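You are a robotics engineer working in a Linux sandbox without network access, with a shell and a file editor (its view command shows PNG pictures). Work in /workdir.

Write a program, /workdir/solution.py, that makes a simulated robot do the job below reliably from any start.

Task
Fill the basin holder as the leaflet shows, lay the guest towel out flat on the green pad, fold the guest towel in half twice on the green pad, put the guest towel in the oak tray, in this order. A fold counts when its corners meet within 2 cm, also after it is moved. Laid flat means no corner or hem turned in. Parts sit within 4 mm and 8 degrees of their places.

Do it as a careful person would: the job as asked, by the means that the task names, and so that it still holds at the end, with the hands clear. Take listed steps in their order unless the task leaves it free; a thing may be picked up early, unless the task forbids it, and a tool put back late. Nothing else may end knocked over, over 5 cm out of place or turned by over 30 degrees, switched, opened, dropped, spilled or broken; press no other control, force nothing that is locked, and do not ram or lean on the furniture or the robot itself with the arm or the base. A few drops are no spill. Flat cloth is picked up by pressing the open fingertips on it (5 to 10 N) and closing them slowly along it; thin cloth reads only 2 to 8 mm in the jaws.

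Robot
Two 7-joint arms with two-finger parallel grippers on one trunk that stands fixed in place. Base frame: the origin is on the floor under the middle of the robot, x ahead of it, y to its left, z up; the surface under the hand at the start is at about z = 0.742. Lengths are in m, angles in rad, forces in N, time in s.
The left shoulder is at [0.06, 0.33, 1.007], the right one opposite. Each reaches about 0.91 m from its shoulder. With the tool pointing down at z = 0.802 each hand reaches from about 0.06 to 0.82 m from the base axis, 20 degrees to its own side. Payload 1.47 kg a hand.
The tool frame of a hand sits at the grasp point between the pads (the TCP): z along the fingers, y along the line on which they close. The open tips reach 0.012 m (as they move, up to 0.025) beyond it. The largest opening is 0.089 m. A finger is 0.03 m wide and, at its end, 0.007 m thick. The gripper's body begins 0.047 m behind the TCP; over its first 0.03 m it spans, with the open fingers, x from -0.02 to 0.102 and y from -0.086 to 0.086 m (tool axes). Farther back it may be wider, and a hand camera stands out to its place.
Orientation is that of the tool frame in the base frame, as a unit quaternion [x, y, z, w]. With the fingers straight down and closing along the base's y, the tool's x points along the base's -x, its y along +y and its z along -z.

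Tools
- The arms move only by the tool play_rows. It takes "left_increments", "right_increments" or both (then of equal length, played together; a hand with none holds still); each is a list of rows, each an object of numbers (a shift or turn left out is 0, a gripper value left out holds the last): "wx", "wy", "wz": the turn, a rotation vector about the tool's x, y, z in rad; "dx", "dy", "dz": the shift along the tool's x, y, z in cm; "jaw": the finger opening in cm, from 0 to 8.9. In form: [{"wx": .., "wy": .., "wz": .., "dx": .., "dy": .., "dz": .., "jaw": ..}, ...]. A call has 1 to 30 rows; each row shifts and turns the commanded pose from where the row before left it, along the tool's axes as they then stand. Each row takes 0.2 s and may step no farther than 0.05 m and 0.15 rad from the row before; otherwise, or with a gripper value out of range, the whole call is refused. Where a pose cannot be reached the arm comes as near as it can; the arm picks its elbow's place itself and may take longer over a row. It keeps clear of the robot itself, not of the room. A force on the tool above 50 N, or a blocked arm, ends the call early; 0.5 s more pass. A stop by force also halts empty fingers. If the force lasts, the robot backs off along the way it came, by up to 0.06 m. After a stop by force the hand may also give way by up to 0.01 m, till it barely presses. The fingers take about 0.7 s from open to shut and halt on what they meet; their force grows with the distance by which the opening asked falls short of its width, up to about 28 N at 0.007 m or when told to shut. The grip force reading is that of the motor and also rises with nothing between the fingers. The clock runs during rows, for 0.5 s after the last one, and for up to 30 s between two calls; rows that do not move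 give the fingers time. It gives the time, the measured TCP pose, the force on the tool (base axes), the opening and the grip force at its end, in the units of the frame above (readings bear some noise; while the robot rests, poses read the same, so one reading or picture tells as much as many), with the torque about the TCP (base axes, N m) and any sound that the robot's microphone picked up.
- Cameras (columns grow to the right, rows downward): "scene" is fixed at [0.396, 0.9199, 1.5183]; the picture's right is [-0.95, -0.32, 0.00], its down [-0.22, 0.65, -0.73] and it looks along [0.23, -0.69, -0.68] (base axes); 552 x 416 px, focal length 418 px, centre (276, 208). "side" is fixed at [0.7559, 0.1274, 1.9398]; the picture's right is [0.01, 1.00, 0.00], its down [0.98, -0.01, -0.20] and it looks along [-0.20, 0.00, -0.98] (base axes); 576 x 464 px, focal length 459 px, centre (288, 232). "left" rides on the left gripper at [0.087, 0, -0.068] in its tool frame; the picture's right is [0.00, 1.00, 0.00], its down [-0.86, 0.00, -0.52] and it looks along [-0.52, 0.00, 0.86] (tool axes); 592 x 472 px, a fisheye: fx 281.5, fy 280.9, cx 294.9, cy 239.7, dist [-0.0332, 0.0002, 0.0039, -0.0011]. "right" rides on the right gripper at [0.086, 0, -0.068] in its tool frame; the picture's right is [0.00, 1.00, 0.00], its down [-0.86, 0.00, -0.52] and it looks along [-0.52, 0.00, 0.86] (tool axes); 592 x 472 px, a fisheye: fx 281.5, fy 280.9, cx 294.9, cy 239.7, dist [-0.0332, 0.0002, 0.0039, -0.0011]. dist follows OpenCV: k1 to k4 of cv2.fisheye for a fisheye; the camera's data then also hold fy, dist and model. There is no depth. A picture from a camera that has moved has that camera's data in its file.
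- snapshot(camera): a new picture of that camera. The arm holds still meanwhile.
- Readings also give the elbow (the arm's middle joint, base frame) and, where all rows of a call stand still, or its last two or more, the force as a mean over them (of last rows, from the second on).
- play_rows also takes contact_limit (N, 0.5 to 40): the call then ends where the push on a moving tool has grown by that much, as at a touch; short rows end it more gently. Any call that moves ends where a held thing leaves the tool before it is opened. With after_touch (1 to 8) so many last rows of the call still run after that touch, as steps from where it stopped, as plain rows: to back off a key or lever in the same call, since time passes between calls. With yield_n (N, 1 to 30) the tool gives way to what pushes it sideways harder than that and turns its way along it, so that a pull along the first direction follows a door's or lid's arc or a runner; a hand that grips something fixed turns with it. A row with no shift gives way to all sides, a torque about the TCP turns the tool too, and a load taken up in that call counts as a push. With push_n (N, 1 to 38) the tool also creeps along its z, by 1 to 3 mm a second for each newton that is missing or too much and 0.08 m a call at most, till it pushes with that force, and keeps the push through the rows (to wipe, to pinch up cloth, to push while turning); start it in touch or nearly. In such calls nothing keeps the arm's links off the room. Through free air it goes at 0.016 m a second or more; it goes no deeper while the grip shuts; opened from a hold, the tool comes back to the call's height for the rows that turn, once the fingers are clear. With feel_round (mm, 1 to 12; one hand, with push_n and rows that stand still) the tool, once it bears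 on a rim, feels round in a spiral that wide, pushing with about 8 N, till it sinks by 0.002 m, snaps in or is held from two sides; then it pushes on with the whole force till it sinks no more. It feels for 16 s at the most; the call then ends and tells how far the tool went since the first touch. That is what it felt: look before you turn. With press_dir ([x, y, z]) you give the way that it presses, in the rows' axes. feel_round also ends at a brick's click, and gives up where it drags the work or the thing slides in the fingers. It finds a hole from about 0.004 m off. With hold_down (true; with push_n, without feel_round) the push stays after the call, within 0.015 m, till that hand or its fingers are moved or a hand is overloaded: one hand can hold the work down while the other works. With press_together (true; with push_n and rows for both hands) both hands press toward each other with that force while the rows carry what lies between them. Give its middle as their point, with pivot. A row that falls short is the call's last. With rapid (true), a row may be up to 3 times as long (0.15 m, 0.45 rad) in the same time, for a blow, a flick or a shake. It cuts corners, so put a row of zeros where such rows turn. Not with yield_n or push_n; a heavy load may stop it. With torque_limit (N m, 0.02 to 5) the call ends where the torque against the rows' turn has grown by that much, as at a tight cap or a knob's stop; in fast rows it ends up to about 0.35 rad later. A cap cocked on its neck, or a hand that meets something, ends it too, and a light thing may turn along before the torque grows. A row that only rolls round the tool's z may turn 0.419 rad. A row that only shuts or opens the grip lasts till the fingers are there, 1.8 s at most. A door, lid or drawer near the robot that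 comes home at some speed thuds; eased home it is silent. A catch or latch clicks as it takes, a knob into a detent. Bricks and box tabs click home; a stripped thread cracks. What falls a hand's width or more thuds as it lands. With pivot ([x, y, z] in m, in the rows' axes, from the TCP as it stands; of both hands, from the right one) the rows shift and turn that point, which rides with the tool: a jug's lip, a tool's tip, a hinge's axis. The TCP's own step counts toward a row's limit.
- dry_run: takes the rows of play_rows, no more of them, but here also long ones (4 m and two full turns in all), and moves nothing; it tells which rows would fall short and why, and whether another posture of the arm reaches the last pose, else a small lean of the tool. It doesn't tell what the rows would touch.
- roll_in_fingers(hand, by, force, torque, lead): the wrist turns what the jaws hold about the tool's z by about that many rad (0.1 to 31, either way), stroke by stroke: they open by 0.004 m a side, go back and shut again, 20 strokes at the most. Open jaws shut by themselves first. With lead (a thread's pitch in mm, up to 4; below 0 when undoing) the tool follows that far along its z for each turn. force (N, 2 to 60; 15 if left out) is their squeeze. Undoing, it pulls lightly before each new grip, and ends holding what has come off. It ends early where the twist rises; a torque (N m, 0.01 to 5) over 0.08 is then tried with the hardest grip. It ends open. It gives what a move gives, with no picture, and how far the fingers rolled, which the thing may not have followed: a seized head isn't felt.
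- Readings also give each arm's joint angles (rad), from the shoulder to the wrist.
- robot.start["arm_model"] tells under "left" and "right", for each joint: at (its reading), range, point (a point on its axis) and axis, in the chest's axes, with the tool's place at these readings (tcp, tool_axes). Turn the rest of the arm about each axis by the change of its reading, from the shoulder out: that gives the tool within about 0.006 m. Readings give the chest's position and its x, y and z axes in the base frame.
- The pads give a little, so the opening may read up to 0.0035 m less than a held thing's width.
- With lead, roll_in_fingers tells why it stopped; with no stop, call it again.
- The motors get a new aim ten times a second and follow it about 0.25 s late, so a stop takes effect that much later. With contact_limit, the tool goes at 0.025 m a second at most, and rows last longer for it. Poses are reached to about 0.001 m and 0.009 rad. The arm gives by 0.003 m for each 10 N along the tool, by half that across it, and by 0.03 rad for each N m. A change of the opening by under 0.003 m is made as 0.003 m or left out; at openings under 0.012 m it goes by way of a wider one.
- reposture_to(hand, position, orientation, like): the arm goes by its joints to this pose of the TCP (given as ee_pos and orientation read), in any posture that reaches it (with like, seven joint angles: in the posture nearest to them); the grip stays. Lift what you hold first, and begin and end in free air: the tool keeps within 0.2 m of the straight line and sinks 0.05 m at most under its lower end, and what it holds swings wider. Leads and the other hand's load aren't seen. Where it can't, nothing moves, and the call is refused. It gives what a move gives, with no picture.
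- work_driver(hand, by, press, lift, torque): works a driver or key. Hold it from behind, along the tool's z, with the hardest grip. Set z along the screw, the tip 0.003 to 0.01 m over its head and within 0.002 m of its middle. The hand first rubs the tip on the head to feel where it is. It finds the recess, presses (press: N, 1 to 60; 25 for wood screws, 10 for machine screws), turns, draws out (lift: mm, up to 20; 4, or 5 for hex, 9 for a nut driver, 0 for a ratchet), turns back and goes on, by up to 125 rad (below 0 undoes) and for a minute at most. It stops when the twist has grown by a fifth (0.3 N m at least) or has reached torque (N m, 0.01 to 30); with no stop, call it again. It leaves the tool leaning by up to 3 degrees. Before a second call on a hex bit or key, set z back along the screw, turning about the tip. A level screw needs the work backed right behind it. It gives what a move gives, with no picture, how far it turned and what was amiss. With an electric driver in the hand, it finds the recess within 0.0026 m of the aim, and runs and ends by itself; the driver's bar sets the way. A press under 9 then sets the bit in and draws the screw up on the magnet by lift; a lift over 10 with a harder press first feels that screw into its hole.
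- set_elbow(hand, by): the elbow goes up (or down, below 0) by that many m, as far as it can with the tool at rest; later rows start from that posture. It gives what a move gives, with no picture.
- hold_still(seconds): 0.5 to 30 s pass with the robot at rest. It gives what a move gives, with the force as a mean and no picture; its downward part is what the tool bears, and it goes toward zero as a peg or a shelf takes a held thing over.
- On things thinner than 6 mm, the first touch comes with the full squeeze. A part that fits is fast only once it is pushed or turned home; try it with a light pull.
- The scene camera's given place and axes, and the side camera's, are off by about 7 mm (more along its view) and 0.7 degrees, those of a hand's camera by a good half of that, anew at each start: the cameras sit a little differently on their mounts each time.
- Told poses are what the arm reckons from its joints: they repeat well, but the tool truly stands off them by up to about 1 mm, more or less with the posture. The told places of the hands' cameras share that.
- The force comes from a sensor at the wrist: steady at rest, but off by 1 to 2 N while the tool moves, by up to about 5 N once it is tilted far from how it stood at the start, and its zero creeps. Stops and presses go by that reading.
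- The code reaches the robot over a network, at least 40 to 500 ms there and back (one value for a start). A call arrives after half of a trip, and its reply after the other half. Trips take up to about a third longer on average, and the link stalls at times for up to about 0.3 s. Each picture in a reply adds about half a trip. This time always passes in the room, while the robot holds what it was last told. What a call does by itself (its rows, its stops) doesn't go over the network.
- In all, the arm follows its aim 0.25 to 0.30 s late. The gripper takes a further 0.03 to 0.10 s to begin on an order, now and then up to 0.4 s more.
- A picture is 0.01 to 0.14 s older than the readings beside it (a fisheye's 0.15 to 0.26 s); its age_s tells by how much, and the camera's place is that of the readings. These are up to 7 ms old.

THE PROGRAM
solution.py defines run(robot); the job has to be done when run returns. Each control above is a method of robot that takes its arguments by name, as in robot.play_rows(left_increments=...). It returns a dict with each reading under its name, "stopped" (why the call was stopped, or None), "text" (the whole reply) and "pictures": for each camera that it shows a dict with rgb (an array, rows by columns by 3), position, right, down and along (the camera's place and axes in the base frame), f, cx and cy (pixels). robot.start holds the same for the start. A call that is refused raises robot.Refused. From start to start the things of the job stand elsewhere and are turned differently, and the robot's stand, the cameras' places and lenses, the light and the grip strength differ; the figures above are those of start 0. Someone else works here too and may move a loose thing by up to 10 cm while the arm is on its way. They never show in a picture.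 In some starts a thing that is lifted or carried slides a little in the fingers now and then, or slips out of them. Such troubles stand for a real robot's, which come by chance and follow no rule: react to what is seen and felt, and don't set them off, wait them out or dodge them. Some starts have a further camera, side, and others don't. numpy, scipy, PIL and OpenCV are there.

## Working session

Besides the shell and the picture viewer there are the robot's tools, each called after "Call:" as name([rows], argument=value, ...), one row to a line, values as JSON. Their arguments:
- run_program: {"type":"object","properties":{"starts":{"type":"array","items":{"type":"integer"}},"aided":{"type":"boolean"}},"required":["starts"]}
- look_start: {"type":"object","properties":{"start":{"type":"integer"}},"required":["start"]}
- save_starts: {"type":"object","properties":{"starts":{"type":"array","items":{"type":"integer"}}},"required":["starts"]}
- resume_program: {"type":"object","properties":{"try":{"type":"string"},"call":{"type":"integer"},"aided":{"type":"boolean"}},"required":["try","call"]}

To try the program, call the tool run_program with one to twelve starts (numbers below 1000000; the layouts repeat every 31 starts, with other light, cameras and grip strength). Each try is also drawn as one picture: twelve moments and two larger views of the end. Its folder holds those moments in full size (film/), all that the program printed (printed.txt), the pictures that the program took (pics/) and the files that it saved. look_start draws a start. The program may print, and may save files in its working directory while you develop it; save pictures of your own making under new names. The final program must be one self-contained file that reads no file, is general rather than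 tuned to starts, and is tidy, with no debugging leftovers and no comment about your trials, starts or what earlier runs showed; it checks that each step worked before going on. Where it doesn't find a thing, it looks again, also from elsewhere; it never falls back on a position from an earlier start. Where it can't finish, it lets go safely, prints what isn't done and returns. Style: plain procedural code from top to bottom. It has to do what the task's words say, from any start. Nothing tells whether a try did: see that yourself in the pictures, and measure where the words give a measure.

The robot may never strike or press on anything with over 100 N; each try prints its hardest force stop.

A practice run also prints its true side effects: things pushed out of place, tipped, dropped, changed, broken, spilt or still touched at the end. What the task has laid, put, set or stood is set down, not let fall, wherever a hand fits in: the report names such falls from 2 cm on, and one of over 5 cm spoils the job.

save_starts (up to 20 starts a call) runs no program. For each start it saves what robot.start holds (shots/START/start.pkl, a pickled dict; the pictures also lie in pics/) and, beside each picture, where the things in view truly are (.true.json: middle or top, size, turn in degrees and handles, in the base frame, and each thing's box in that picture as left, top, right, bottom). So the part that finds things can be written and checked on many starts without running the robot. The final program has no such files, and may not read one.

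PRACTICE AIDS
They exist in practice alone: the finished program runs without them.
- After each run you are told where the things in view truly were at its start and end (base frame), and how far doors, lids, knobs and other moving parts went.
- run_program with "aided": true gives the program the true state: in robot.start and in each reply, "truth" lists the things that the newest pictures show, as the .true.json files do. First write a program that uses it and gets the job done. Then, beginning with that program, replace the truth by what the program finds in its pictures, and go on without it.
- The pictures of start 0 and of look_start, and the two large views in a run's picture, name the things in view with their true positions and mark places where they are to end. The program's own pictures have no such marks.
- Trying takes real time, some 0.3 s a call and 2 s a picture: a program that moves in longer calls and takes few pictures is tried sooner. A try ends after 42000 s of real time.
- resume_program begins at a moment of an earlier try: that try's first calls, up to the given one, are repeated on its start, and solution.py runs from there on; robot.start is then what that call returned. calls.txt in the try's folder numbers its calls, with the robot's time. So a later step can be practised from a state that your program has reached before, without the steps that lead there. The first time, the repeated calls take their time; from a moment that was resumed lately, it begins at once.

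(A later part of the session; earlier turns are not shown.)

```bash
cd /workdir; cat dev/p3_holder.py
```

```text
# ---------------------------------------------------------------- planning grips

OVER_ALL = TABLE_Z + 0.122  # above every part, in the holder or not
OVER_HOLDER = TABLE_Z + 0.047
WIDE = 0.088


def hand_points(width):
    """Points on the hand's outside in the tool frame, at this opening."""
    tip, half = tip_reach(width), width / 2
    fingers = [(x, side * (half + y), tip - back) for x in (-0.016, 0, 0.016) for side in (1, -1)
               for y, back in ((0, 0), (0.008, 0), (0, 0.02), (0.014, 0.02), (0.026, 0.04), (0.041, 0.058))]
    body = [(x, y, -0.047) for x in np.linspace(-0.02, 0.102, 8)
            for y in np.linspace(-1, 1, 9) * (half + 0.041 if x < 0.03 else 0.05)]
    wrist = [(*(0.048 * heading(angle)), z) for angle in np.arange(12) * np.pi / 6 for z in (-0.08, -0.12, -0.16, -0.2, -0.25)]
    return np.array(fingers + body + wrist)


def clearance(points, *but):
    """How far these points keep from all things but those named."""
    return min([gap_to(name, frame, points).min() for name, frame in known["frames"].items() if name not in but] + [1.0])


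def best_pose(names, point, yaws, pitch, width, depth, facing=None):
    """The cheapest pose at this pitch that has the point so deep between the pads, and its cost; None if there is none.

    It keeps clear of all but the things named. Poses with the camera turned away from the place facing cost more."""
    best, least = None, np.inf
    for yaw in yaws:
        axes = tool(yaw, pitch)
        tcp = point - depth * axes[:, 2]
        roll = abs(roll_of("left", tcp, axes))
        if roll < 2.85 and in_reach("left", tcp, axes) and in_reach("left", tcp + 0.125 * UP, axes):
            points = placed((tcp, axes), hand_points(width))
            room = clearance(points, *names)
            cost = 0.03 * roll + 40 * max(0, 0.012 - room) + 0.5 * abs(pitch)
            cost += 0 if facing is None else max(0, heading(yaw) @ (point - facing)[:2])
            if room > 0.002 and points[:, 2].min() > level_at(point) and cost < least:
                best, least = (tcp, axes), cost
    return best, least


def grip_yaws(name, frame, narrow):
    """The turns of the hand in which it can hold a standing part."""
    if "rings" in THINGS[name]:
        return np.arange(24) * np.pi / 12
    return bearing(frame[1][:, 0]) + narrow * np.pi / 2 + np.array([0, np.pi])


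def grip_ways(name, goal, narrow):
    """The ways to bring a part into the frame goal: the hand's turns and its pitch at first, and the same at last."""
    frame, pitches = known["frames"][name], np.r_[0, np.arange(-0.3, 1.2, 0.1)]
    if not lies(frame):
        return [(grip_yaws(name, frame, narrow), pitch, grip_yaws(name, goal, narrow), pitch) for pitch in pitches]
    top = bearing(frame[1][:, 2])
    if lies(goal):
        return [([top + turn], pitch, [bearing(goal[1][:, 2]) + turn], pitch) for pitch in pitches for turn in (0, np.pi)]
    return [([top + turn], pitch, grip_yaws(name, goal, narrow), pitch + np.pi / 2 - turn)
            for turn, pitch in ((0, -0.35), (0, -0.5), (np.pi, 0.8), (np.pi, 0.95))]


def plan_move(name, goal, tips=False, narrow=False):
    """The poses for taking a part and for leaving it in the frame goal, and its width; or None.

    With tips it is held by its top between the fingertips; with narrow, by its narrow way."""
    thing, frame = THINGS[name], known["frames"][name]
    thickness, width, length = thing["size"]
    width = thickness if narrow else width
    height, depth = (length - 0.009, 0.016) if tips else (thing["grip"], 0.01)
    if lies(frame):
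        height = length / 2 if lies(goal) else min(height, length - 0.014)
    best, least = None, np.inf
    for yaws, pitch, last_yaws, last_pitch in grip_ways(name, goal, narrow):
        deep = max(depth, lies(frame) * (0.025 + (0.016 * abs(np.sin(pitch)) + 0.001 - thickness / 2) / np.cos(pitch)))
        take, cost = best_pose([name], placed(frame, height * UP), yaws, pitch, width + 0.02, deep)
        if cost < least and deep < 0.03:
            leave, more = best_pose([name], placed(goal, height * UP), last_yaws, last_pitch, width + 0.012, deep,
                                    known["frames"][HOLDER][0])
            if cost + more < least and inverse("left", *leave) is not None:
                best, least = (take, leave, width), cost + more
    return best


def seat_of(name):
    holder = known["frames"][HOLDER]
    return placed(holder, [THINGS[name]["socket"], 0, SOCKET_FLOOR]), holder[1]


def free_places(name, reach=0.52):
    """Bare places near the holder and at about this reach, the best first."""
    room = ndimage.distance_transform_edt(known["bare"]) * CELL
    for other, frame in known["frames"].items():
        if other != name:
            room = np.minimum(room, gap_to(other, frame, on_z(CELLS, TABLE_Z + 0.01)))
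    step = np.abs((np.abs(pad_local(CELLS)) - PAD_HALF).max(-1))
    merit = np.minimum(room, 0.08) - 0.1 * np.abs(np.linalg.norm(CELLS - shoulder("left")[:2], axis=-1) - reach)
    merit -= 0.03 * np.linalg.norm(CELLS - known["frames"][HOLDER][0][:2], axis=-1) + (step < 0.04) + (room < 0.04)
    places = []
    while len(places) < 12 and (not places or merit.max() > -0.5):
        places.append(CELLS[np.unravel_index(merit.argmax(), merit.shape)])
        merit[np.linalg.norm(CELLS - places[-1], axis=-1) < 0.05] = -9
    return places


# ---------------------------------------------------------------- finding the holder and the parts

def hover(point, axes, extra=0.0):
    """The pose straight over this one with the whole hand above all parts."""
    return point + UP * max(0.0, OVER_ALL + extra - placed((point, axes), hand_points(0.05))[:, 2].min()), axes


def rise(hands):
    """Lift empty hands above all parts and bring their elbows up."""
    sunk = [hand for hand in hands if abs(known["reply"][hand + "_joint angles"][2]) > 0.7]
    tops = {hand: hover(*known["aim"][hand], 0.05 * (hand in sunk)) for hand in hands}
    low = {hand: [top] for hand, top in tops.items() if top[0][2] > aimed(hand)[2] + 0.003}
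    if low:
        move(low, speed=0.12)
    for hand in sunk:
        if inverse(hand, *known["aim"][hand]) is not None:
            reposture(hand, *known["aim"][hand])


def side_views(turn=0):
    """Look over the table's left side from three places, other ones at each turn."""
    views = []
    for x, y, yaw, lean in ((0.62, 0.24, 0.0, 0.45), (0.53, 0.47, 0.0, 0.45), (0.45, 0.38, -1.2, 0.2)):
        rise(["left"])
        point = np.array([x, y, 1.06]) + 0.05 * at(heading(2.0 * turn) * (turn > 0), 0)
        go({"left": [(point, tool(yaw + 0.5 * np.sin(2.0 * turn), lean))]}, jaw=WIDE, rest=2)
        views.append(look("left"))
    return views


def close_view(point, axes):
    """Look at a point from just above all parts, with the fingers wide open."""
    rise(["left"])
    go({"left": [hover(point - 0.08 * axes[:, 2], axes)]}, jaw=WIDE, rest=3)
    return look("left")


def holder_view():
    """Look at the holder across its length, so that no part in it hides another."""
    middle, axes = known["frames"][HOLDER]
    return close_view(*leaning("left", at(middle, OVER_ALL - 0.02), easy_yaw("left", middle, bearing(axes[:, 1]))))


def note(name, frame):
    """Keep a thing's frame. With the holder's go those of the parts in it, and the place where it belongs."""
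    if name == HOLDER:
        frame = at(frame[0], np.clip(frame[0][2], TABLE_Z, PAD_Z)), frame[1]
        moved = HOLDER not in known["frames"] or np.linalg.norm(frame[0] - known["frames"][HOLDER][0]) > 0.025
        if moved and not known["slid"]:
            known["home"] = frame
    known["frames"][name] = frame
    known["frames"].update({part: seat_of(part) for part in known["seated"]})


def track(name, views, reach=0.2):
    """Bring a thing's frame up to date, seeking it within reach if it has moved. Gives how far it was off, or None."""
    old = known["frames"][name]
    frame, match = fit(name, views, old, on_table(name, old), (0.003, 0.002, 0.001))
    dbg("track", name, frame[0] - old[0], round(match, 2))  #DBG
    if match < (0.72 if name == HOLDER else 0.6):
        other = locate(name, views, cells_near(old[0], reach), max(0.72, match + 0.15))
        if other is None and match < 0.55:
            return None
        frame = other or frame
    note(name, frame)
    marks = np.diag(THINGS[name]["size"]) / 2
    return np.linalg.norm(placed(frame, marks) - placed(old, marks), axis=1).max()


def is_seated(name, views):
    """Whether the views show this part standing at the bottom of its socket."""
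    seat = seat_of(name)
    frame, match = fit(name, views, seat, 0.001 * np.eye(6)[:2], (0.003, 0.002, 0.001))
    dbg("seated?", name, frame[0] - seat[0], round(match, 2), round(float(shows_tint(name, views, frame)), 2))  #DBG
    return match > 0.75 - 0.3 * shows_tint(name, views, frame) and np.linalg.norm(frame[0] - seat[0]) < 0.005


def take_stock(views=()):
    """Find the holder and the parts, looking again from elsewhere for those that are missed."""
    cells, views = cells_near(pad_point(0.03, 0.36), 0.43), list(views)
    for turn in range(3):
        views += side_views(turn) if turn or not views else []
        map_table(views)
        if HOLDER not in known["frames"] or track(HOLDER, views, 0.4) is None:
            holder = locate(HOLDER, views, cells)
            if holder is None:
                continue
            note(HOLDER, holder)
        known["seated"] = [name for name in PARTS if is_seated(name, views)]
        for name in PARTS:
            known["frames"].pop(name, None)
            frame = seat_of(name) if name in known["seated"] else locate(name, views, cells)
            if name in known["seated"] or frame and gap_to(HOLDER, known["frames"][HOLDER], frame[0] + 0.01 * UP) > -0.005:
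                note(name, frame)
        dbg_truth("stock")  #DBG
        if all(name in known["frames"] for name in PARTS):
            return
    if HOLDER not in known["frames"]:
        raise Trouble("the holder was not found")


# ---------------------------------------------------------------- filling the holder

def take_part(name, goal, **way):
    """Look at a part from close by and grip it. Gives the tool axes for leaving it in the frame goal."""
    for _ in range(4):
        plan = plan_move(name, goal, **way)
        if plan is None:
            raise Trouble("there is no way to grip the %s" % name)
        (point, axes), leave, width = plan
        dbg("plan", name, [(p[0], round(bearing(p[1][:, 0]), 2), round(np.arcsin(p[1][2, 0]), 2)) for p in plan[:2]])  #DBG
        before, view = known["frames"][name], close_view(point, axes)
        off = track(name, [view])
        if off is None:
            raise Trouble("the %s is no longer where it was" % name)
        if off < 0.006:
            break
    else:
        raise Trouble("the %s does not stay in its place" % name)
    frame = known["frames"][name]
    point, axes = placed(frame, within(before, point)), frame[1] @ before[1].T @ axes
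    go({"left": [hover(point, axes)]}, jaw=min(WIDE, width + 0.02), speed=0.12, rest=1)
    go({"left": [at(point, min(aimed("left")[2], point[2] + 0.04))]}, speed=0.1)
    if not move({"left": [point]}, contact_limit=6.0) and aimed("left")[2] > point[2] + 0.004:
        raise Trouble("the fingers met something on their way to the %s" % name)
    set_jaws(["left"], 0.0)
    if not -0.005 - 0.01 * ("label" in THINGS[name] and "rings" in THINGS[name]) < opening("left") - width < 0.004:
        raise Trouble("the fingers missed the %s" % name)
    known["held"] = dict(name=name, width=opening("left") + 0.001, offset=within(pose("left"), frame[0]) * [1, 0, 1],
                         turn=axes.T @ frame[1], leave=leave[1])
    del known["frames"][name]
    look("left"); dbg_truth("gripped %.4f" % opening("left"), name)  #DBG
    return leave[1]


def still_held():
    return "held" in known and opening("left") > 0.6 * known["held"]["width"]


def check_grip():
    """Make sure that the part is still held as it was gripped. One that has slid down to its cap hangs lower."""
    held = known["held"]
    if not still_held():
        raise Trouble("the %s slipped out of the fingers" % held["name"])
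    if opening("left") < held["width"] - 0.006:
        held.update(width=opening("left") + 0.001, offset=held["offset"] - 0.045 * pose("left")[1][2])
        raise Trouble("the %s slid down in the fingers" % held["name"])


def pose_for(foot, axes):
    """The hand's pose with these axes that has the held part's foot at this point."""
    return foot - axes @ known["held"]["offset"], axes


def carry_over(xy, axes):
    """Lift the held part no higher than the things on its way ask for, and bring its foot over this place."""
    name, (point, now) = known["held"]["name"], known["aim"]["left"]
    if lies(held_frame()):
        go({"left": [at(point, OVER_ALL + 0.09)]}, speed=0.1)
        go({"left": [pose_for(at(xy, OVER_ALL + 0.03), axes)]}, speed=0.15, rest=3)
        return
    start = held_frame((point, now))[0]
    end = pose_for(at(xy, start[2]), axes)
    turn = roll_of("left", *end) + outward("left", end[0]) - roll_of("left", point, now) - outward("left", point)
    radius, height = THINGS[name]["size"][1] / 2, THINGS[name]["size"][2]
    outside = np.concatenate([ring(radius, z, np.arange(12) * np.pi / 6)[0] for z in (0, height / 2, height)])
    for z in (OVER_HOLDER, TABLE_Z + 0.065, TABLE_Z + 0.1, OVER_ALL):
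        way = [pose_for(at(start[:2] + share * (xy - start[:2]), z), spin(share * turn * UP) @ now)
               for share in np.linspace(0, 1, 25)]
        rooms = [clearance(np.r_[placed(stop, hand_points(known["held"]["width"])), placed(held_frame(stop), outside)])
                 for stop in way]
        if min(rooms) > max(0.006, min(0.013, 0.9 * rooms[0], 0.9 * rooms[-1])):
            break
    dbg("carry at", round(z - TABLE_Z, 3), round(min(rooms), 3))  #DBG
    go({"left": [at(point, way[0][0][2])]}, speed=0.07)
    go({"left": way[6:-1:6] + [pose_for(at(xy, z), axes)]}, speed=0.15, ease=True, rest=3)
    check_grip()


def lower_till_touch(z, limit):
    """Lower the held part till it bears on something, its foot no farther than to z. Tells whether it does."""
    move({"left": [aimed("left", (z - held_frame()[0][2]) * UP)]}, speed=0.02, contact_limit=limit)
    return "changed by as much" in (known["reply"]["stopped"] or "")


def open_and_rise():
    """Let go of the part that stands in place, and lift the hand off it."""
    set_jaws(["left"], min(WIDE, known.pop("held")["width"] + 0.012))
    go({"left": [aimed("left", 0.025 * UP)]}, speed=0.06)
    rise(["left"])


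def set_down(foot, axes):
    """Leave the held part on a free place."""
    carry_over(foot[:2], axes)
    go({"left": [pose_for(foot + 0.03 * UP, axes)]}, speed=0.1)
    lower_till_touch(foot[2] - 0.035, 3.0)
    open_and_rise()


def aim_at_socket(name, axes):
    """Bring the held part's foot just over its socket by sight. The tool axes are given in the holder's frame."""
    for _ in range(4):
        off = track(HOLDER, [look("left")])
        dbg_truth("aim", HOLDER)  #DBG
        if off is None:
            raise Trouble("the holder is no longer where it was")
        seat, holder_axes = seat_of(name)
        if off > 0.008:
            carry_over(seat[:2], holder_axes @ axes)
            continue
        z = held_frame()[0][2]
        go({"left": [pose_for(at(seat, level), holder_axes @ axes) for level in (z, OVER_HOLDER)]}, speed=0.08, rest=3)
        check_grip()
        if z < TABLE_Z + 0.07:
            return
    raise Trouble("the holder does not stay in its place")


def insert(name, axes):
    """Carry the held part over its socket, and push it home."""
    carry_over(seat_of(name)[0][:2], axes)
    axes = known["frames"][HOLDER][1].T @ axes
    for twist in (0.0, 0.035, -0.035):
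        aim_at_socket(name, spin(twist * UP) @ axes)
        floor = seat_of(name)[0][2]
        lower_till_touch(floor - 0.008, 6.0)
        look("left"); dbg_truth("pushed %.4f" % (held_frame()[0][2] - floor), name)  #DBG
        if held_frame()[0][2] > floor + 0.011 and still_held():
            play({"left": [{"dz": 0.0}] * 10}, push_n=8.0, feel_round=4.0, press_dir=(-pose("left")[1][2]).tolist())
            known["aim"]["left"] = pose("left")
            dbg_truth("felt %.4f" % (held_frame()[0][2] - floor), name)  #DBG
        if floor + 0.002 < held_frame()[0][2] < floor + 0.017 and still_held():
            lower_till_touch(floor - 0.006, 8.0)
        if not still_held() or held_frame()[0][2] < floor + 0.015:
            open_and_rise()
            return
        go({"left": [aimed("left", 0.015 * UP)]}, speed=0.04, rest=3)
    raise Trouble("the %s does not go into its socket" % name)


def move_aside(name):
    """Bring a part to where it can be gripped for its socket: it lies, or it is hemmed in or far away."""
    if lies(known["frames"][name]):
        moves = [(upright(xy, outward("left", xy)), {}) for xy in free_places(name, 0.62)]
        moves += [(fallen(name, xy, outward("left", xy) + turn), {}) for xy in free_places(name) for turn in (1.8, -1.8)]
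    else:
        moves = [(upright(xy, outward("left", xy)), dict(tips=tips, narrow=narrow))
                 for tips in (False, True) for narrow in (False, True) for xy in free_places(name)]
    for goal, way in moves:
        if plan_move(name, goal, **way):
            set_down(goal[0], take_part(name, goal, **way))
            return
    raise Trouble("there is no way to grip the %s" % name)


def put_in_holder(name):
    """One try at bringing a part into its socket, or at least to where it can be gripped for that."""
    if name not in known["frames"]:
        raise Trouble("the %s was not found" % name)
    if lies(known["frames"][name]) or plan_move(name, seat_of(name)) is None:
        move_aside(name)
        take_stock()
        return
    insert(name, take_part(name, seat_of(name)))
    known["seated"].append(name)
    note(name, seat_of(name))
    views = [holder_view()]
    dbg_truth("released", name)  #DBG
    if track(HOLDER, views) is None or not is_seated(name, views):
        raise Trouble("the %s is not seen in its socket" % name)


def free_the_hand():
    """After a mishap: set down what the left hand still holds, or else open it and lift it."""
    known["aim"]["left"] = pose("left")
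    if still_held():
        held = known["held"]
        xy = free_places(held["name"])[0]
        axes = tool(outward("left", xy), np.arcsin(held["leave"][2, 0]))
        set_down(at(xy, level_at(xy) + lies((None, axes @ held["turn"])) * THINGS[held["name"]]["size"][0] / 2), axes)
    else:
        known.pop("held", None)
        set_jaws(["left"], min(WIDE, opening("left") + 0.012))
    rise(["left"])


def fill_holder(views=()):
    """Look at the holder, and put the parts that it lacks in their sockets in the leaflet's order."""
    take_stock(views)
    mishap = False
    for _ in range(18):
        try:
            if mishap:
                free_the_hand()
                take_stock()
            missing, mishap = [name for name in PARTS if name not in known["seated"]], False
            if not missing:
                return
            put_in_holder(missing[0])
        except Trouble as trouble:
            print("Trying again, as", trouble)
            dbg("TROUBLE", trouble)  #DBG
            mishap = True
    raise Trouble("not all parts could be put in the holder")


# ---------------------------------------------------------------- making room on the pad

def holder_side():
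    """How far to the left of the pad's middle the holder begins."""
    length, width, _ = THINGS[HOLDER]["size"]
    corners = [(a * length / 2, b * width / 2, 0) for a in (1, -1) for b in (1, -1)]
    return pad_local(placed(known["frames"][HOLDER], corners))[:, 1].min()


def holder_grip():
    """The pose that has the holder's end between the pads."""
    frame = known["frames"][HOLDER]
    yaws = bearing(frame[1][:, 0]) + np.array([0, np.pi])
    grips = [best_pose([HOLDER, SOAP], placed(frame, [0.108, 0, 0.027]), [yaw], pitch, WIDE, 0.002)
             for yaw in yaws for pitch in np.arange(-0.3, 0.8, 0.1)]
    for grip, _ in sorted(grips, key=lambda result: result[1]):
        if grip and inverse("left", *grip) is not None:
            return grip
    raise Trouble("there is no way to grip the holder")


def slide_holder(shift):
    """Grip the holder and slide it by this much."""
    before, grip = known["frames"][HOLDER], holder_grip()
    dbg("slide", shift, holder_side(), grip[0])  #DBG
    if (track(HOLDER, [close_view(*grip)]) or 1.0) > 0.012:
        raise Trouble("the holder is no longer where it was")
    frame = known["frames"][HOLDER]
    point, axes = placed(frame, within(before, grip[0])), frame[1] @ before[1].T @ grip[1]
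    go({"left": [hover(point, axes), point + 0.04 * UP]}, speed=0.1)
    go({"left": [point]}, contact_limit=6.0)
    set_jaws(["left"], 0.0)
    if abs(opening("left") - THINGS[HOLDER]["size"][1]) < 0.005:
        known["slid"] = True
        move({"left": [point + 0.0015 * UP, point + at(shift, 0.0015), point + at(shift, 0)]}, speed=0.02, contact_limit=20.0)
        note(HOLDER, (frame[0] + at(pose("left")[0] - point, 0), frame[1]))
    set_jaws(["left"], WIDE)
    rise(["left"])
    dbg_truth("slid", HOLDER)  #DBG


def shift_off_pad():
    """The shift of the holder that leaves the towel room on the pad."""
    return max(0.0, 0.238 - holder_side()) * pad_axes()[:, 1]


def shift_home():
    """The shift that brings the holder back to its place."""
    return (known["home"][0] - known["frames"][HOLDER][0])[:2]


def settle_holder(wanted_shift, slack):
    """Slide the holder till the shift that is still wanted is within slack, and see that it is still full."""
    for _ in range(4):
        fill_holder()
        if np.linalg.norm(wanted_shift()) <= slack:
            return
        try:
            slide_holder(wanted_shift())
        except Trouble as trouble:
            print("Trying again, as", trouble)
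            dbg("TROUBLE", trouble)  #DBG
            free_the_hand()
    raise Trouble("the holder could not be slid to its place")
```

```bash
cd /workdir; cat dev/p3_see.py dev/p5_main.py
```

```text
# ---------------------------------------------------------------- seeing rigid things

CELL = 0.002
CELLS = np.moveaxis(np.mgrid[0.2:1.1:CELL, -0.75:0.8:CELL], 0, -1)


def cell_of(xy):
    """The indices of the cells at these places."""
    index = np.clip(np.rint((np.asarray(xy)[..., :2] - CELLS[0, 0]) / CELL), 0, np.array(CELLS.shape[:2]) - 1).astype(int)
    return index[..., 0], index[..., 1]


def cells_near(xy, reach):
    (top, bottom), (first, last) = cell_of([xy[:2] - reach, xy[:2] + reach])
    return CELLS[top:bottom + 1, first:last + 1]


def map_table(views):
    """Note the cells that show bare table or pad, and those of the table that are clear of the leaflet."""
    bare, shown = 0.0, 0.0
    for view in views:
        pixels = project(view, on_z(CELLS, TABLE_Z))
        bare, shown = bare + sample(pad_colour(view) | table_colour(view), pixels), shown + sample(view["free"], pixels)
    bare = largest(ndimage.binary_opening(ndimage.binary_closing(bare > 0.5 * shown + 0.1, iterations=2), iterations=4))
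    x, y = np.moveaxis(pad_local(CELLS), -1, 0)
    if "table" not in known:
        paper = (tinted(BEAKER, views, on_z(CELLS, TABLE_Z)) > 0.3) & (x > 0)
        paper = ndimage.binary_opening(ndimage.binary_closing(paper, np.ones((21, 21))), np.ones((41, 41)))
        known["table"] = (x > -PAD_HALF[0] - 0.02) & (x < 0.42) & (y < np.percentile(y[bare & (x < 0)], 99) - 0.01) & ~paper
    known["bare"] = bare & known["table"]


def placed(frame, points):
    """Points given in a frame (origin, axes), in the base frame."""
    return frame[0] + np.asarray(points, float) @ frame[1].T


def within(frame, points):
    """Points of the base frame, in a frame."""
    return (np.asarray(points, float) - frame[0]) @ frame[1]


def level_at(xy):
    return PAD_Z if (np.abs(pad_local(xy)) < PAD_HALF).all() else TABLE_Z


def upright(xy, yaw=0.0):
    return at(xy, level_at(xy)), spin(yaw * UP)


def fallen(name, xy, yaw):
    """The frame of a part that lies with its middle at this place and its top toward yaw."""
    thickness, _, height = THINGS[name]["size"]
    return at(xy - heading(yaw) * height / 2, level_at(xy) + thickness / 2), spin(yaw * UP) @ spin([0, np.pi / 2, 0])


def lies(frame):
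    return frame[1][2, 2] < 0.5


def ring(radius, z, angles, x=0.0):
    """Points on a level circle, and its way at each."""
    return on_z([x, 0] + radius * heading(angles).T, z), on_z(heading(angles + np.pi / 2).T, 0.0)


def segment(a, b, count):
    """Points on a straight edge, clear of its ends, and its way at each."""
    a, b = np.array(a, float), np.array(b, float)
    return a + np.linspace(0.12, 0.88, count)[:, None] * (b - a), np.tile(unit(b - a), (count, 1))


def rectangle(length, width, z, x=0.0):
    corners = [(x + a * length / 2, b * width / 2, z) for a, b in ((1, 1), (-1, 1), (-1, -1), (1, -1))]
    return [segment(a, b, 4 + int(np.hypot(a[0] - b[0], a[1] - b[1]) / 0.008)) for a, b in zip(corners, np.roll(corners, 1, 0))]


def round_edges(thing, eye):
    (foot, low), (waist, high), (top, height) = thing["rings"]
    facing, arc = bearing(eye), np.linspace(-1, 1, 12)
    edges = [ring(top, height, facing + np.pi + np.linspace(-1, 1, 24) * (3.0 if top > 0.02 else 1.6))]
    if eye[2] < height:
        edges = [ring(top, height, facing + 1.1 * arc)]
    if np.hypot(*eye[:2]) > 1.5 * waist + 0.15 * abs(eye[2]):
        graze = np.arccos(waist / np.hypot(*eye[:2]))
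        edges += [segment(at(foot * heading(side), low), at(waist * heading(side), high), 12) for side in (facing - graze, facing + graze)]
        edges.append(ring(foot, low, facing + np.pi * (eye[2] < 0) + 1.1 * arc))
        edges += [ring(waist, z, facing + 0.8 * arc[::2] + 0.07) for z in thing.get("label", ())]
    return edges


def soap_edges(thing, eye):
    """The edges of the faces that look toward the eye, and those of the label."""
    half, middle = np.array(thing["size"]) / 2, thing["size"][2] / 2 * UP
    edges = []
    for axis in range(3):
        first, second = np.eye(3)[axis - 1], np.eye(3)[axis - 2]
        for normals in ((a * first, b * second) for a in (1, -1) for b in (1, -1)):
            centre, reach = middle + sum(normals) * half, np.eye(3)[axis] * half
            if max(normal @ unit(eye - centre) for normal in normals) > 0.15:
                edges.append(segment(centre - reach, centre + reach, 4 + int(half[axis] / 0.004)))
    if abs(unit(eye - middle)[0]) > 0.4:
        edges += [segment((np.sign(eye[0]) * half[0], -0.02, z), (np.sign(eye[0]) * half[0], 0.02, z), 8) for z in thing["label"]]
    return edges


def edges_of(name, eye):
    """Points on the edges that a thing shows to an eye, and the edges' ways, all in the thing's frame."""
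    thing = THINGS[name]
    if name in PARTS:
        edges = soap_edges(thing, eye) if name == SOAP else round_edges(thing, eye)
    else:
        edges = rectangle(*thing.get("mouth", thing["size"]))
    for part in PARTS if name == HOLDER else ():
        socket, bore, height = THINGS[part]["socket"], THINGS[part]["bore"], thing["size"][2]
        if part not in known["seated"]:
            edges += rectangle(*bore, height, socket) if part == SOAP else [ring(bore / 2, height, np.arange(16) * np.pi / 8, socket)]
    return np.concatenate([points for points, _ in edges]), np.concatenate([ways for _, ways in edges])


def gap_to(name, frame, points):
    """About how far outside a thing each of these points lies."""
    size, local = np.array(THINGS[name]["size"]), within(frame, points)
    beside = (np.abs(local[..., :2]) - size[:2] / 2).max(-1)
    if "rings" in THINGS[name]:
        beside = np.hypot(local[..., 0], local[..., 1]) - size[0] / 2
    if name == TRAY:  # only its rim is in the way
        beside = np.abs(beside + 0.003) - 0.003
    return np.maximum(beside, np.abs(local[..., 2] - size[2] / 2) - size[2] / 2)


def held_frame(hand_pose=None):
    """The frame of the part in the left hand, if that is in this pose."""
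    point, axes = hand_pose or pose("left")
    return point + axes @ known["held"]["offset"], axes @ known["held"]["turn"]


def unhidden(eye, points, but):
    """Which of these points no part but the one named hides from the eye."""
    frames = dict(known["frames"], **({known["held"]["name"]: held_frame()} if "held" in known else {}))
    sights = points[:, None] + np.linspace(0.01, 0.8, 40)[:, None] * (eye - points)[:, None]
    clear = points[:, 2] > (TABLE_Z + THINGS[HOLDER]["size"][2] + 0.003) * (but in known["seated"])
    for name in PARTS:
        if name != but and name in frames:
            clear &= gap_to(name, frames[name], sights).min(1) > 0.002
    return clear


def likeness(view, name, pixels):
    """From 0 to 1, how much each of these pixels has a thing's tint."""
    red, blue, red_spread, blue_spread = THINGS[name]["tint"]
    off = ((sample(view["red"], pixels) - red) / red_spread) ** 2 + ((sample(view["blue"], pixels) - blue) / blue_spread) ** 2
    return np.exp(-off ** 2)


def match_edges(view, name, frame, reach):
    """For a thing's edge points in a view: those points, the edge pixels within reach, the normals, the contrasts."""
    eye = camera_pose(view)[0]
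    local, ways = edges_of(name, within(frame, eye))
    points = placed(frame, local)
    pixels = project(view, points)
    normals = across((project(view, points + 1e-4 * ways @ frame[1].T) - pixels).T).T
    normals /= np.linalg.norm(normals, axis=1, keepdims=True) + 1e-12
    width = 1.5 + reach * view["f"] / np.linalg.norm(points - eye, axis=1).mean()
    offsets = np.arange(-width - 2, width + 2.1, 0.25)
    lines = pixels[:, None] + offsets[:, None] * normals[:, None]
    colours = sample(view["rgb"], lines)
    change = ndimage.gaussian_filter1d(colours, 3.0, axis=1, order=1) * 4 / (colours.mean((1, 2))[:, None, None] + 15)
    slope = np.linalg.norm(change - 0.6 * change.mean(-1, keepdims=True), axis=-1)
    peaks = (slope >= np.roll(slope, 1, 1)) & (slope > np.roll(slope, -1, 1)) & (np.abs(offsets) <= width)
    own = 0.4 + ndimage.maximum_filter1d(likeness(view, name, lines), 21, axis=1)
    best = np.argmax(peaks * own * np.sqrt(slope) * np.exp(-0.7 * (offsets / width) ** 2), axis=1)
    each = np.arange(len(points))
    seen = (sample(view["free"], lines).min(1) > 0.9) & unhidden(eye, points, name)
    return local[seen], lines[each, best][seen], normals[seen], (slope * peaks)[each, best][seen]


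def match_all(view, name, frame, reach):
    """As match_edges, with the parts in the holder counted as belonging to it."""
    matches = [match_edges(view, name, frame, reach)]
    for part in known["seated"] if name == HOLDER else ():
        seat = [THINGS[part]["socket"], 0, SOCKET_FLOOR]
        local, found, normals, contrasts = match_edges(view, part, (placed(frame, seat), frame[1]), reach)
        matches.append((local[::2] + seat, found[::2], normals[::2], contrasts[::2]))
    return [np.concatenate(column) for column in zip(*matches)]


def fit(name, views, frame, freedom, reaches=(0.005, 0.003, 0.001)):
    """Move a frame till the thing's edges lie on those in the views. Gives it, and how well they match, from 0 to 1.

    Each row of freedom is a shift and a turn in the base frame, of the size that may be expected."""
    def moved(values):
        twist = values @ freedom
        return frame[0] + twist[:3], spin(twist[3:]) @ frame[1]

    def misses(values):
        now = moved(values)
        return np.concatenate([((project(view, placed(now, local)) - found) * normals).sum(1)
                               for view, (local, found, normals, _) in zip(views, matches)])

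    values = np.zeros(len(freedom))
    for reach in reaches:
        matches = [match_all(view, name, moved(values), reach) for view in views]
        weights = np.minimum(1, np.concatenate([match[3] for match in matches]) / 0.03)
        if len(weights) < 12:
            return frame, 0.0
        values = least_squares(lambda values: np.r_[weights * misses(values), 0.5 * values], values,
                               loss="cauchy", f_scale=0.4 + 250 * reach, max_nfev=15).x
    return moved(values), np.mean(weights * np.exp(-(misses(values) / 1.2) ** 4))


def on_table(name, frame):
    """The ways in which a thing on the table can be off."""
    sizes = [0.005, 0.005, 0.0005 * (name == HOLDER), 0, 0, 0.1 * ("rings" not in THINGS[name] or lies(frame))]
    return np.diag(sizes)[np.flatnonzero(sizes)]


def tinted(name, views, points):
    """For each of a two-dimensional array of points, how much it has the thing's tint in the views that show it."""
    total, count = 0.0, 0.2
    for view in views:
        pixels = project(view, points)
        shown = sample(view["free"], pixels)
        if points.size < 100:
            shown = shown * unhidden(camera_pose(view)[0], points.reshape(-1, 3), name).reshape(shown.shape)
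        total, count = total + shown * likeness(view, name, pixels), count + shown
    return total / count


def shows_tint(name, views, frame):
    """From 0 to 1, how much a thing's upper end has its tint, if it is in this frame."""
    length, width, height = THINGS[name]["size"]
    marks = [(0, 0, height - below) for below in (0.003, 0.007, 0.015, 0.025)]
    if name == BEAKER:
        marks = ring(width / 2 - 0.001, height, np.arange(12) * np.pi / 6)[0]
    if name not in PARTS:
        marks = [(x, y * (width / 2 - 0.004), height) for x in np.linspace(-0.45, 0.45, 8) * length for y in (1, -1)]
    return min(1.0, np.percentile(tinted(name, views, placed(frame, [marks])), 70) / 0.4)


def spots(name, views, cells, level, half, count):
    """The places and turns at which a level rectangle, disc or rim best explains a thing's tint over these cells."""
    prints = (tinted(name, views, on_z(cells, TABLE_Z + level)) * known["table"][cell_of(cells)]).astype(np.float32)
    reach = int(np.linalg.norm(half) / CELL) + 8
    grid = np.moveaxis(np.mgrid[-reach:reach + 1, -reach:reach + 1], 0, -1) * CELL
    yaws, scores = np.arange(0, np.pi, 0.006 / max(half)) if len(half) == 2 else [0.0], []
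    for yaw in yaws:
        local = np.abs(grid @ np.array([heading(yaw), across(heading(yaw))]).T)
        beyond = (local - half).max(-1) if len(half) == 2 else np.linalg.norm(local, axis=-1) - half[0]
        inside, halo = beyond < -0.001, (beyond > 0.004) & (beyond < 0.013)
        if name == BEAKER and len(half) == 1:
            inside = np.abs(beyond - 0.001) < 0.0013
        scores.append(cv2.filter2D(prints, -1, inside / inside.sum() - halo / halo.sum(), borderType=cv2.BORDER_CONSTANT))
    turns, scores, found = np.argmax(scores, axis=0), np.max(scores, axis=0), []
    while len(found) < count and scores.max() > 0.15:
        best = np.unravel_index(scores.argmax(), scores.shape)
        found.append((cells[best], yaws[turns[best]]))
        scores[np.linalg.norm(cells - cells[best], axis=-1) < max(half)] = 0
    return found


def verified(name, views, guess):
    """A guess at a thing's frame after fitting, and its merit from 0 to 1: how well its edges and its tint match."""
    frame, match = fit(name, views, guess, on_table(name, guess))
    return frame, match * (0.65 + 0.35 * shows_tint(name, views, frame))


def locate(name, views, cells, least=0.55):
    """The frame of a thing that stands or lies over these cells, or None if no place has this merit."""
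    thing = THINGS[name]
    length, width, height = thing["size"]
    half = [thing["rings"][2][0]] if "rings" in thing else [length / 2, width / 2]
    count = 1 if name == TRAY else 4  # the tray's edges also match when it is shifted lengthwise, but its colour does not
    guesses = [upright(xy, yaw + turn) for xy, yaw in spots(name, views, cells, height - 0.001, half, count)
               for turn in ((0, np.pi) if name == HOLDER else (0,))]
    if name in PARTS:
        guesses += [fallen(name, xy, yaw + turn) for xy, yaw in spots(name, views, cells, length * 0.7, [height / 2, width / 2], 2)
                    for turn in np.arange(0, 6, np.pi / 2 if name == SOAP else np.pi)]
    results = [verified(name, views, guess) for guess in guesses]
    frame, merit = max(results, key=lambda result: result[1] - 0.05 * lies(result[0]), default=(None, 0))
    if frame and merit < 0.8:
        results = [verified(name, views, (frame[0] + shift * at(heading(angle), 0), frame[1]))
                   for shift in ((0.006,) if name in PARTS else (0.011, 0.022)) for angle in np.arange(6) * np.pi / 3]
        frame, merit = max(results + [(frame, merit)], key=lambda result: result[1])
    dbg("locate", name, frame and (frame[0], lies(frame)), sorted([(round(m, 2), int(lies(f))) for f, m in results])[::-1][:3])  #DBG
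    known["last"] = results  #DBG
    return frame if merit > least else None



# ---------------------------------------------------------------- the job

STEPS = ["fill the basin holder", "lay the towel flat", "fold the towel twice", "put the towel in the tray"]


def fold_and_store(done):
    """Lay the towel flat, fold it twice and put it in the tray. A step that fails its check sends it back to the first."""
    for most in itertools.chain((0.018, 0.018, 0.019, 0.019), itertools.repeat(0.02)):
        cells = lay_flat()
        dbg_fold("flat", cells)  #DBG
        done.append(STEPS[1])
        try:
            cells = fold_across(*fold_lengthwise(cells))
            check_corners(cells, rectangle_of(cells)[1], PAD_Z, most + 0.001)
            if FORCE(1): raise Trouble("forced")  #DBG
            done.append(STEPS[2])
            check_corners(*put_in_tray(cells), TRAY_FLOOR, most)
            if FORCE(2): raise Trouble("forced")  #DBG
            done.append(STEPS[3])
            return
        except Trouble as trouble:
            print("The towel is not right yet, as", trouble)
            dbg("TROUBLE", trouble)  #DBG
            del done[1:]
            let_go()


def run(robot):
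    done = []
    wake(robot)
    if "truth" in robot.start: _D['truth'].update({t['name']: t for t in robot.start['truth']})  #DBG
    try:
        views = find_pad()
        go({"right": [parked("right")]})
        views += side_views()
        calibrate(views)
        fill_holder([view for view in views if view["hand"] == "left"])
        settle_holder(shift_off_pad, 0.005)
        done.append(STEPS[0])
        go({"left": [parked("left")]})
        find_tray()
        choose_spot()
        dbg("spot", pad_local(known["spot"]), holder_side())  #DBG
        fold_and_store(done)
    except Trouble as trouble:
        print("Stopping, as", trouble)
        dbg("FAILED", trouble)  #DBG
    try:
        free_the_hand()
        let_go()
        if done:
            go({"right": [parked("right")]})
            settle_holder(shift_home, 0.035)
            go({"left": [parked("left")]})
    except Trouble as trouble:
        print("Not tidied up, as", trouble)
        dbg("FAILED", trouble)  #DBG
    if known["seated"] != PARTS:
        done = done[1:]
    print("All done." if done == STEPS else "Not done: " + ", ".join(step for step in STEPS if step not in done))
```

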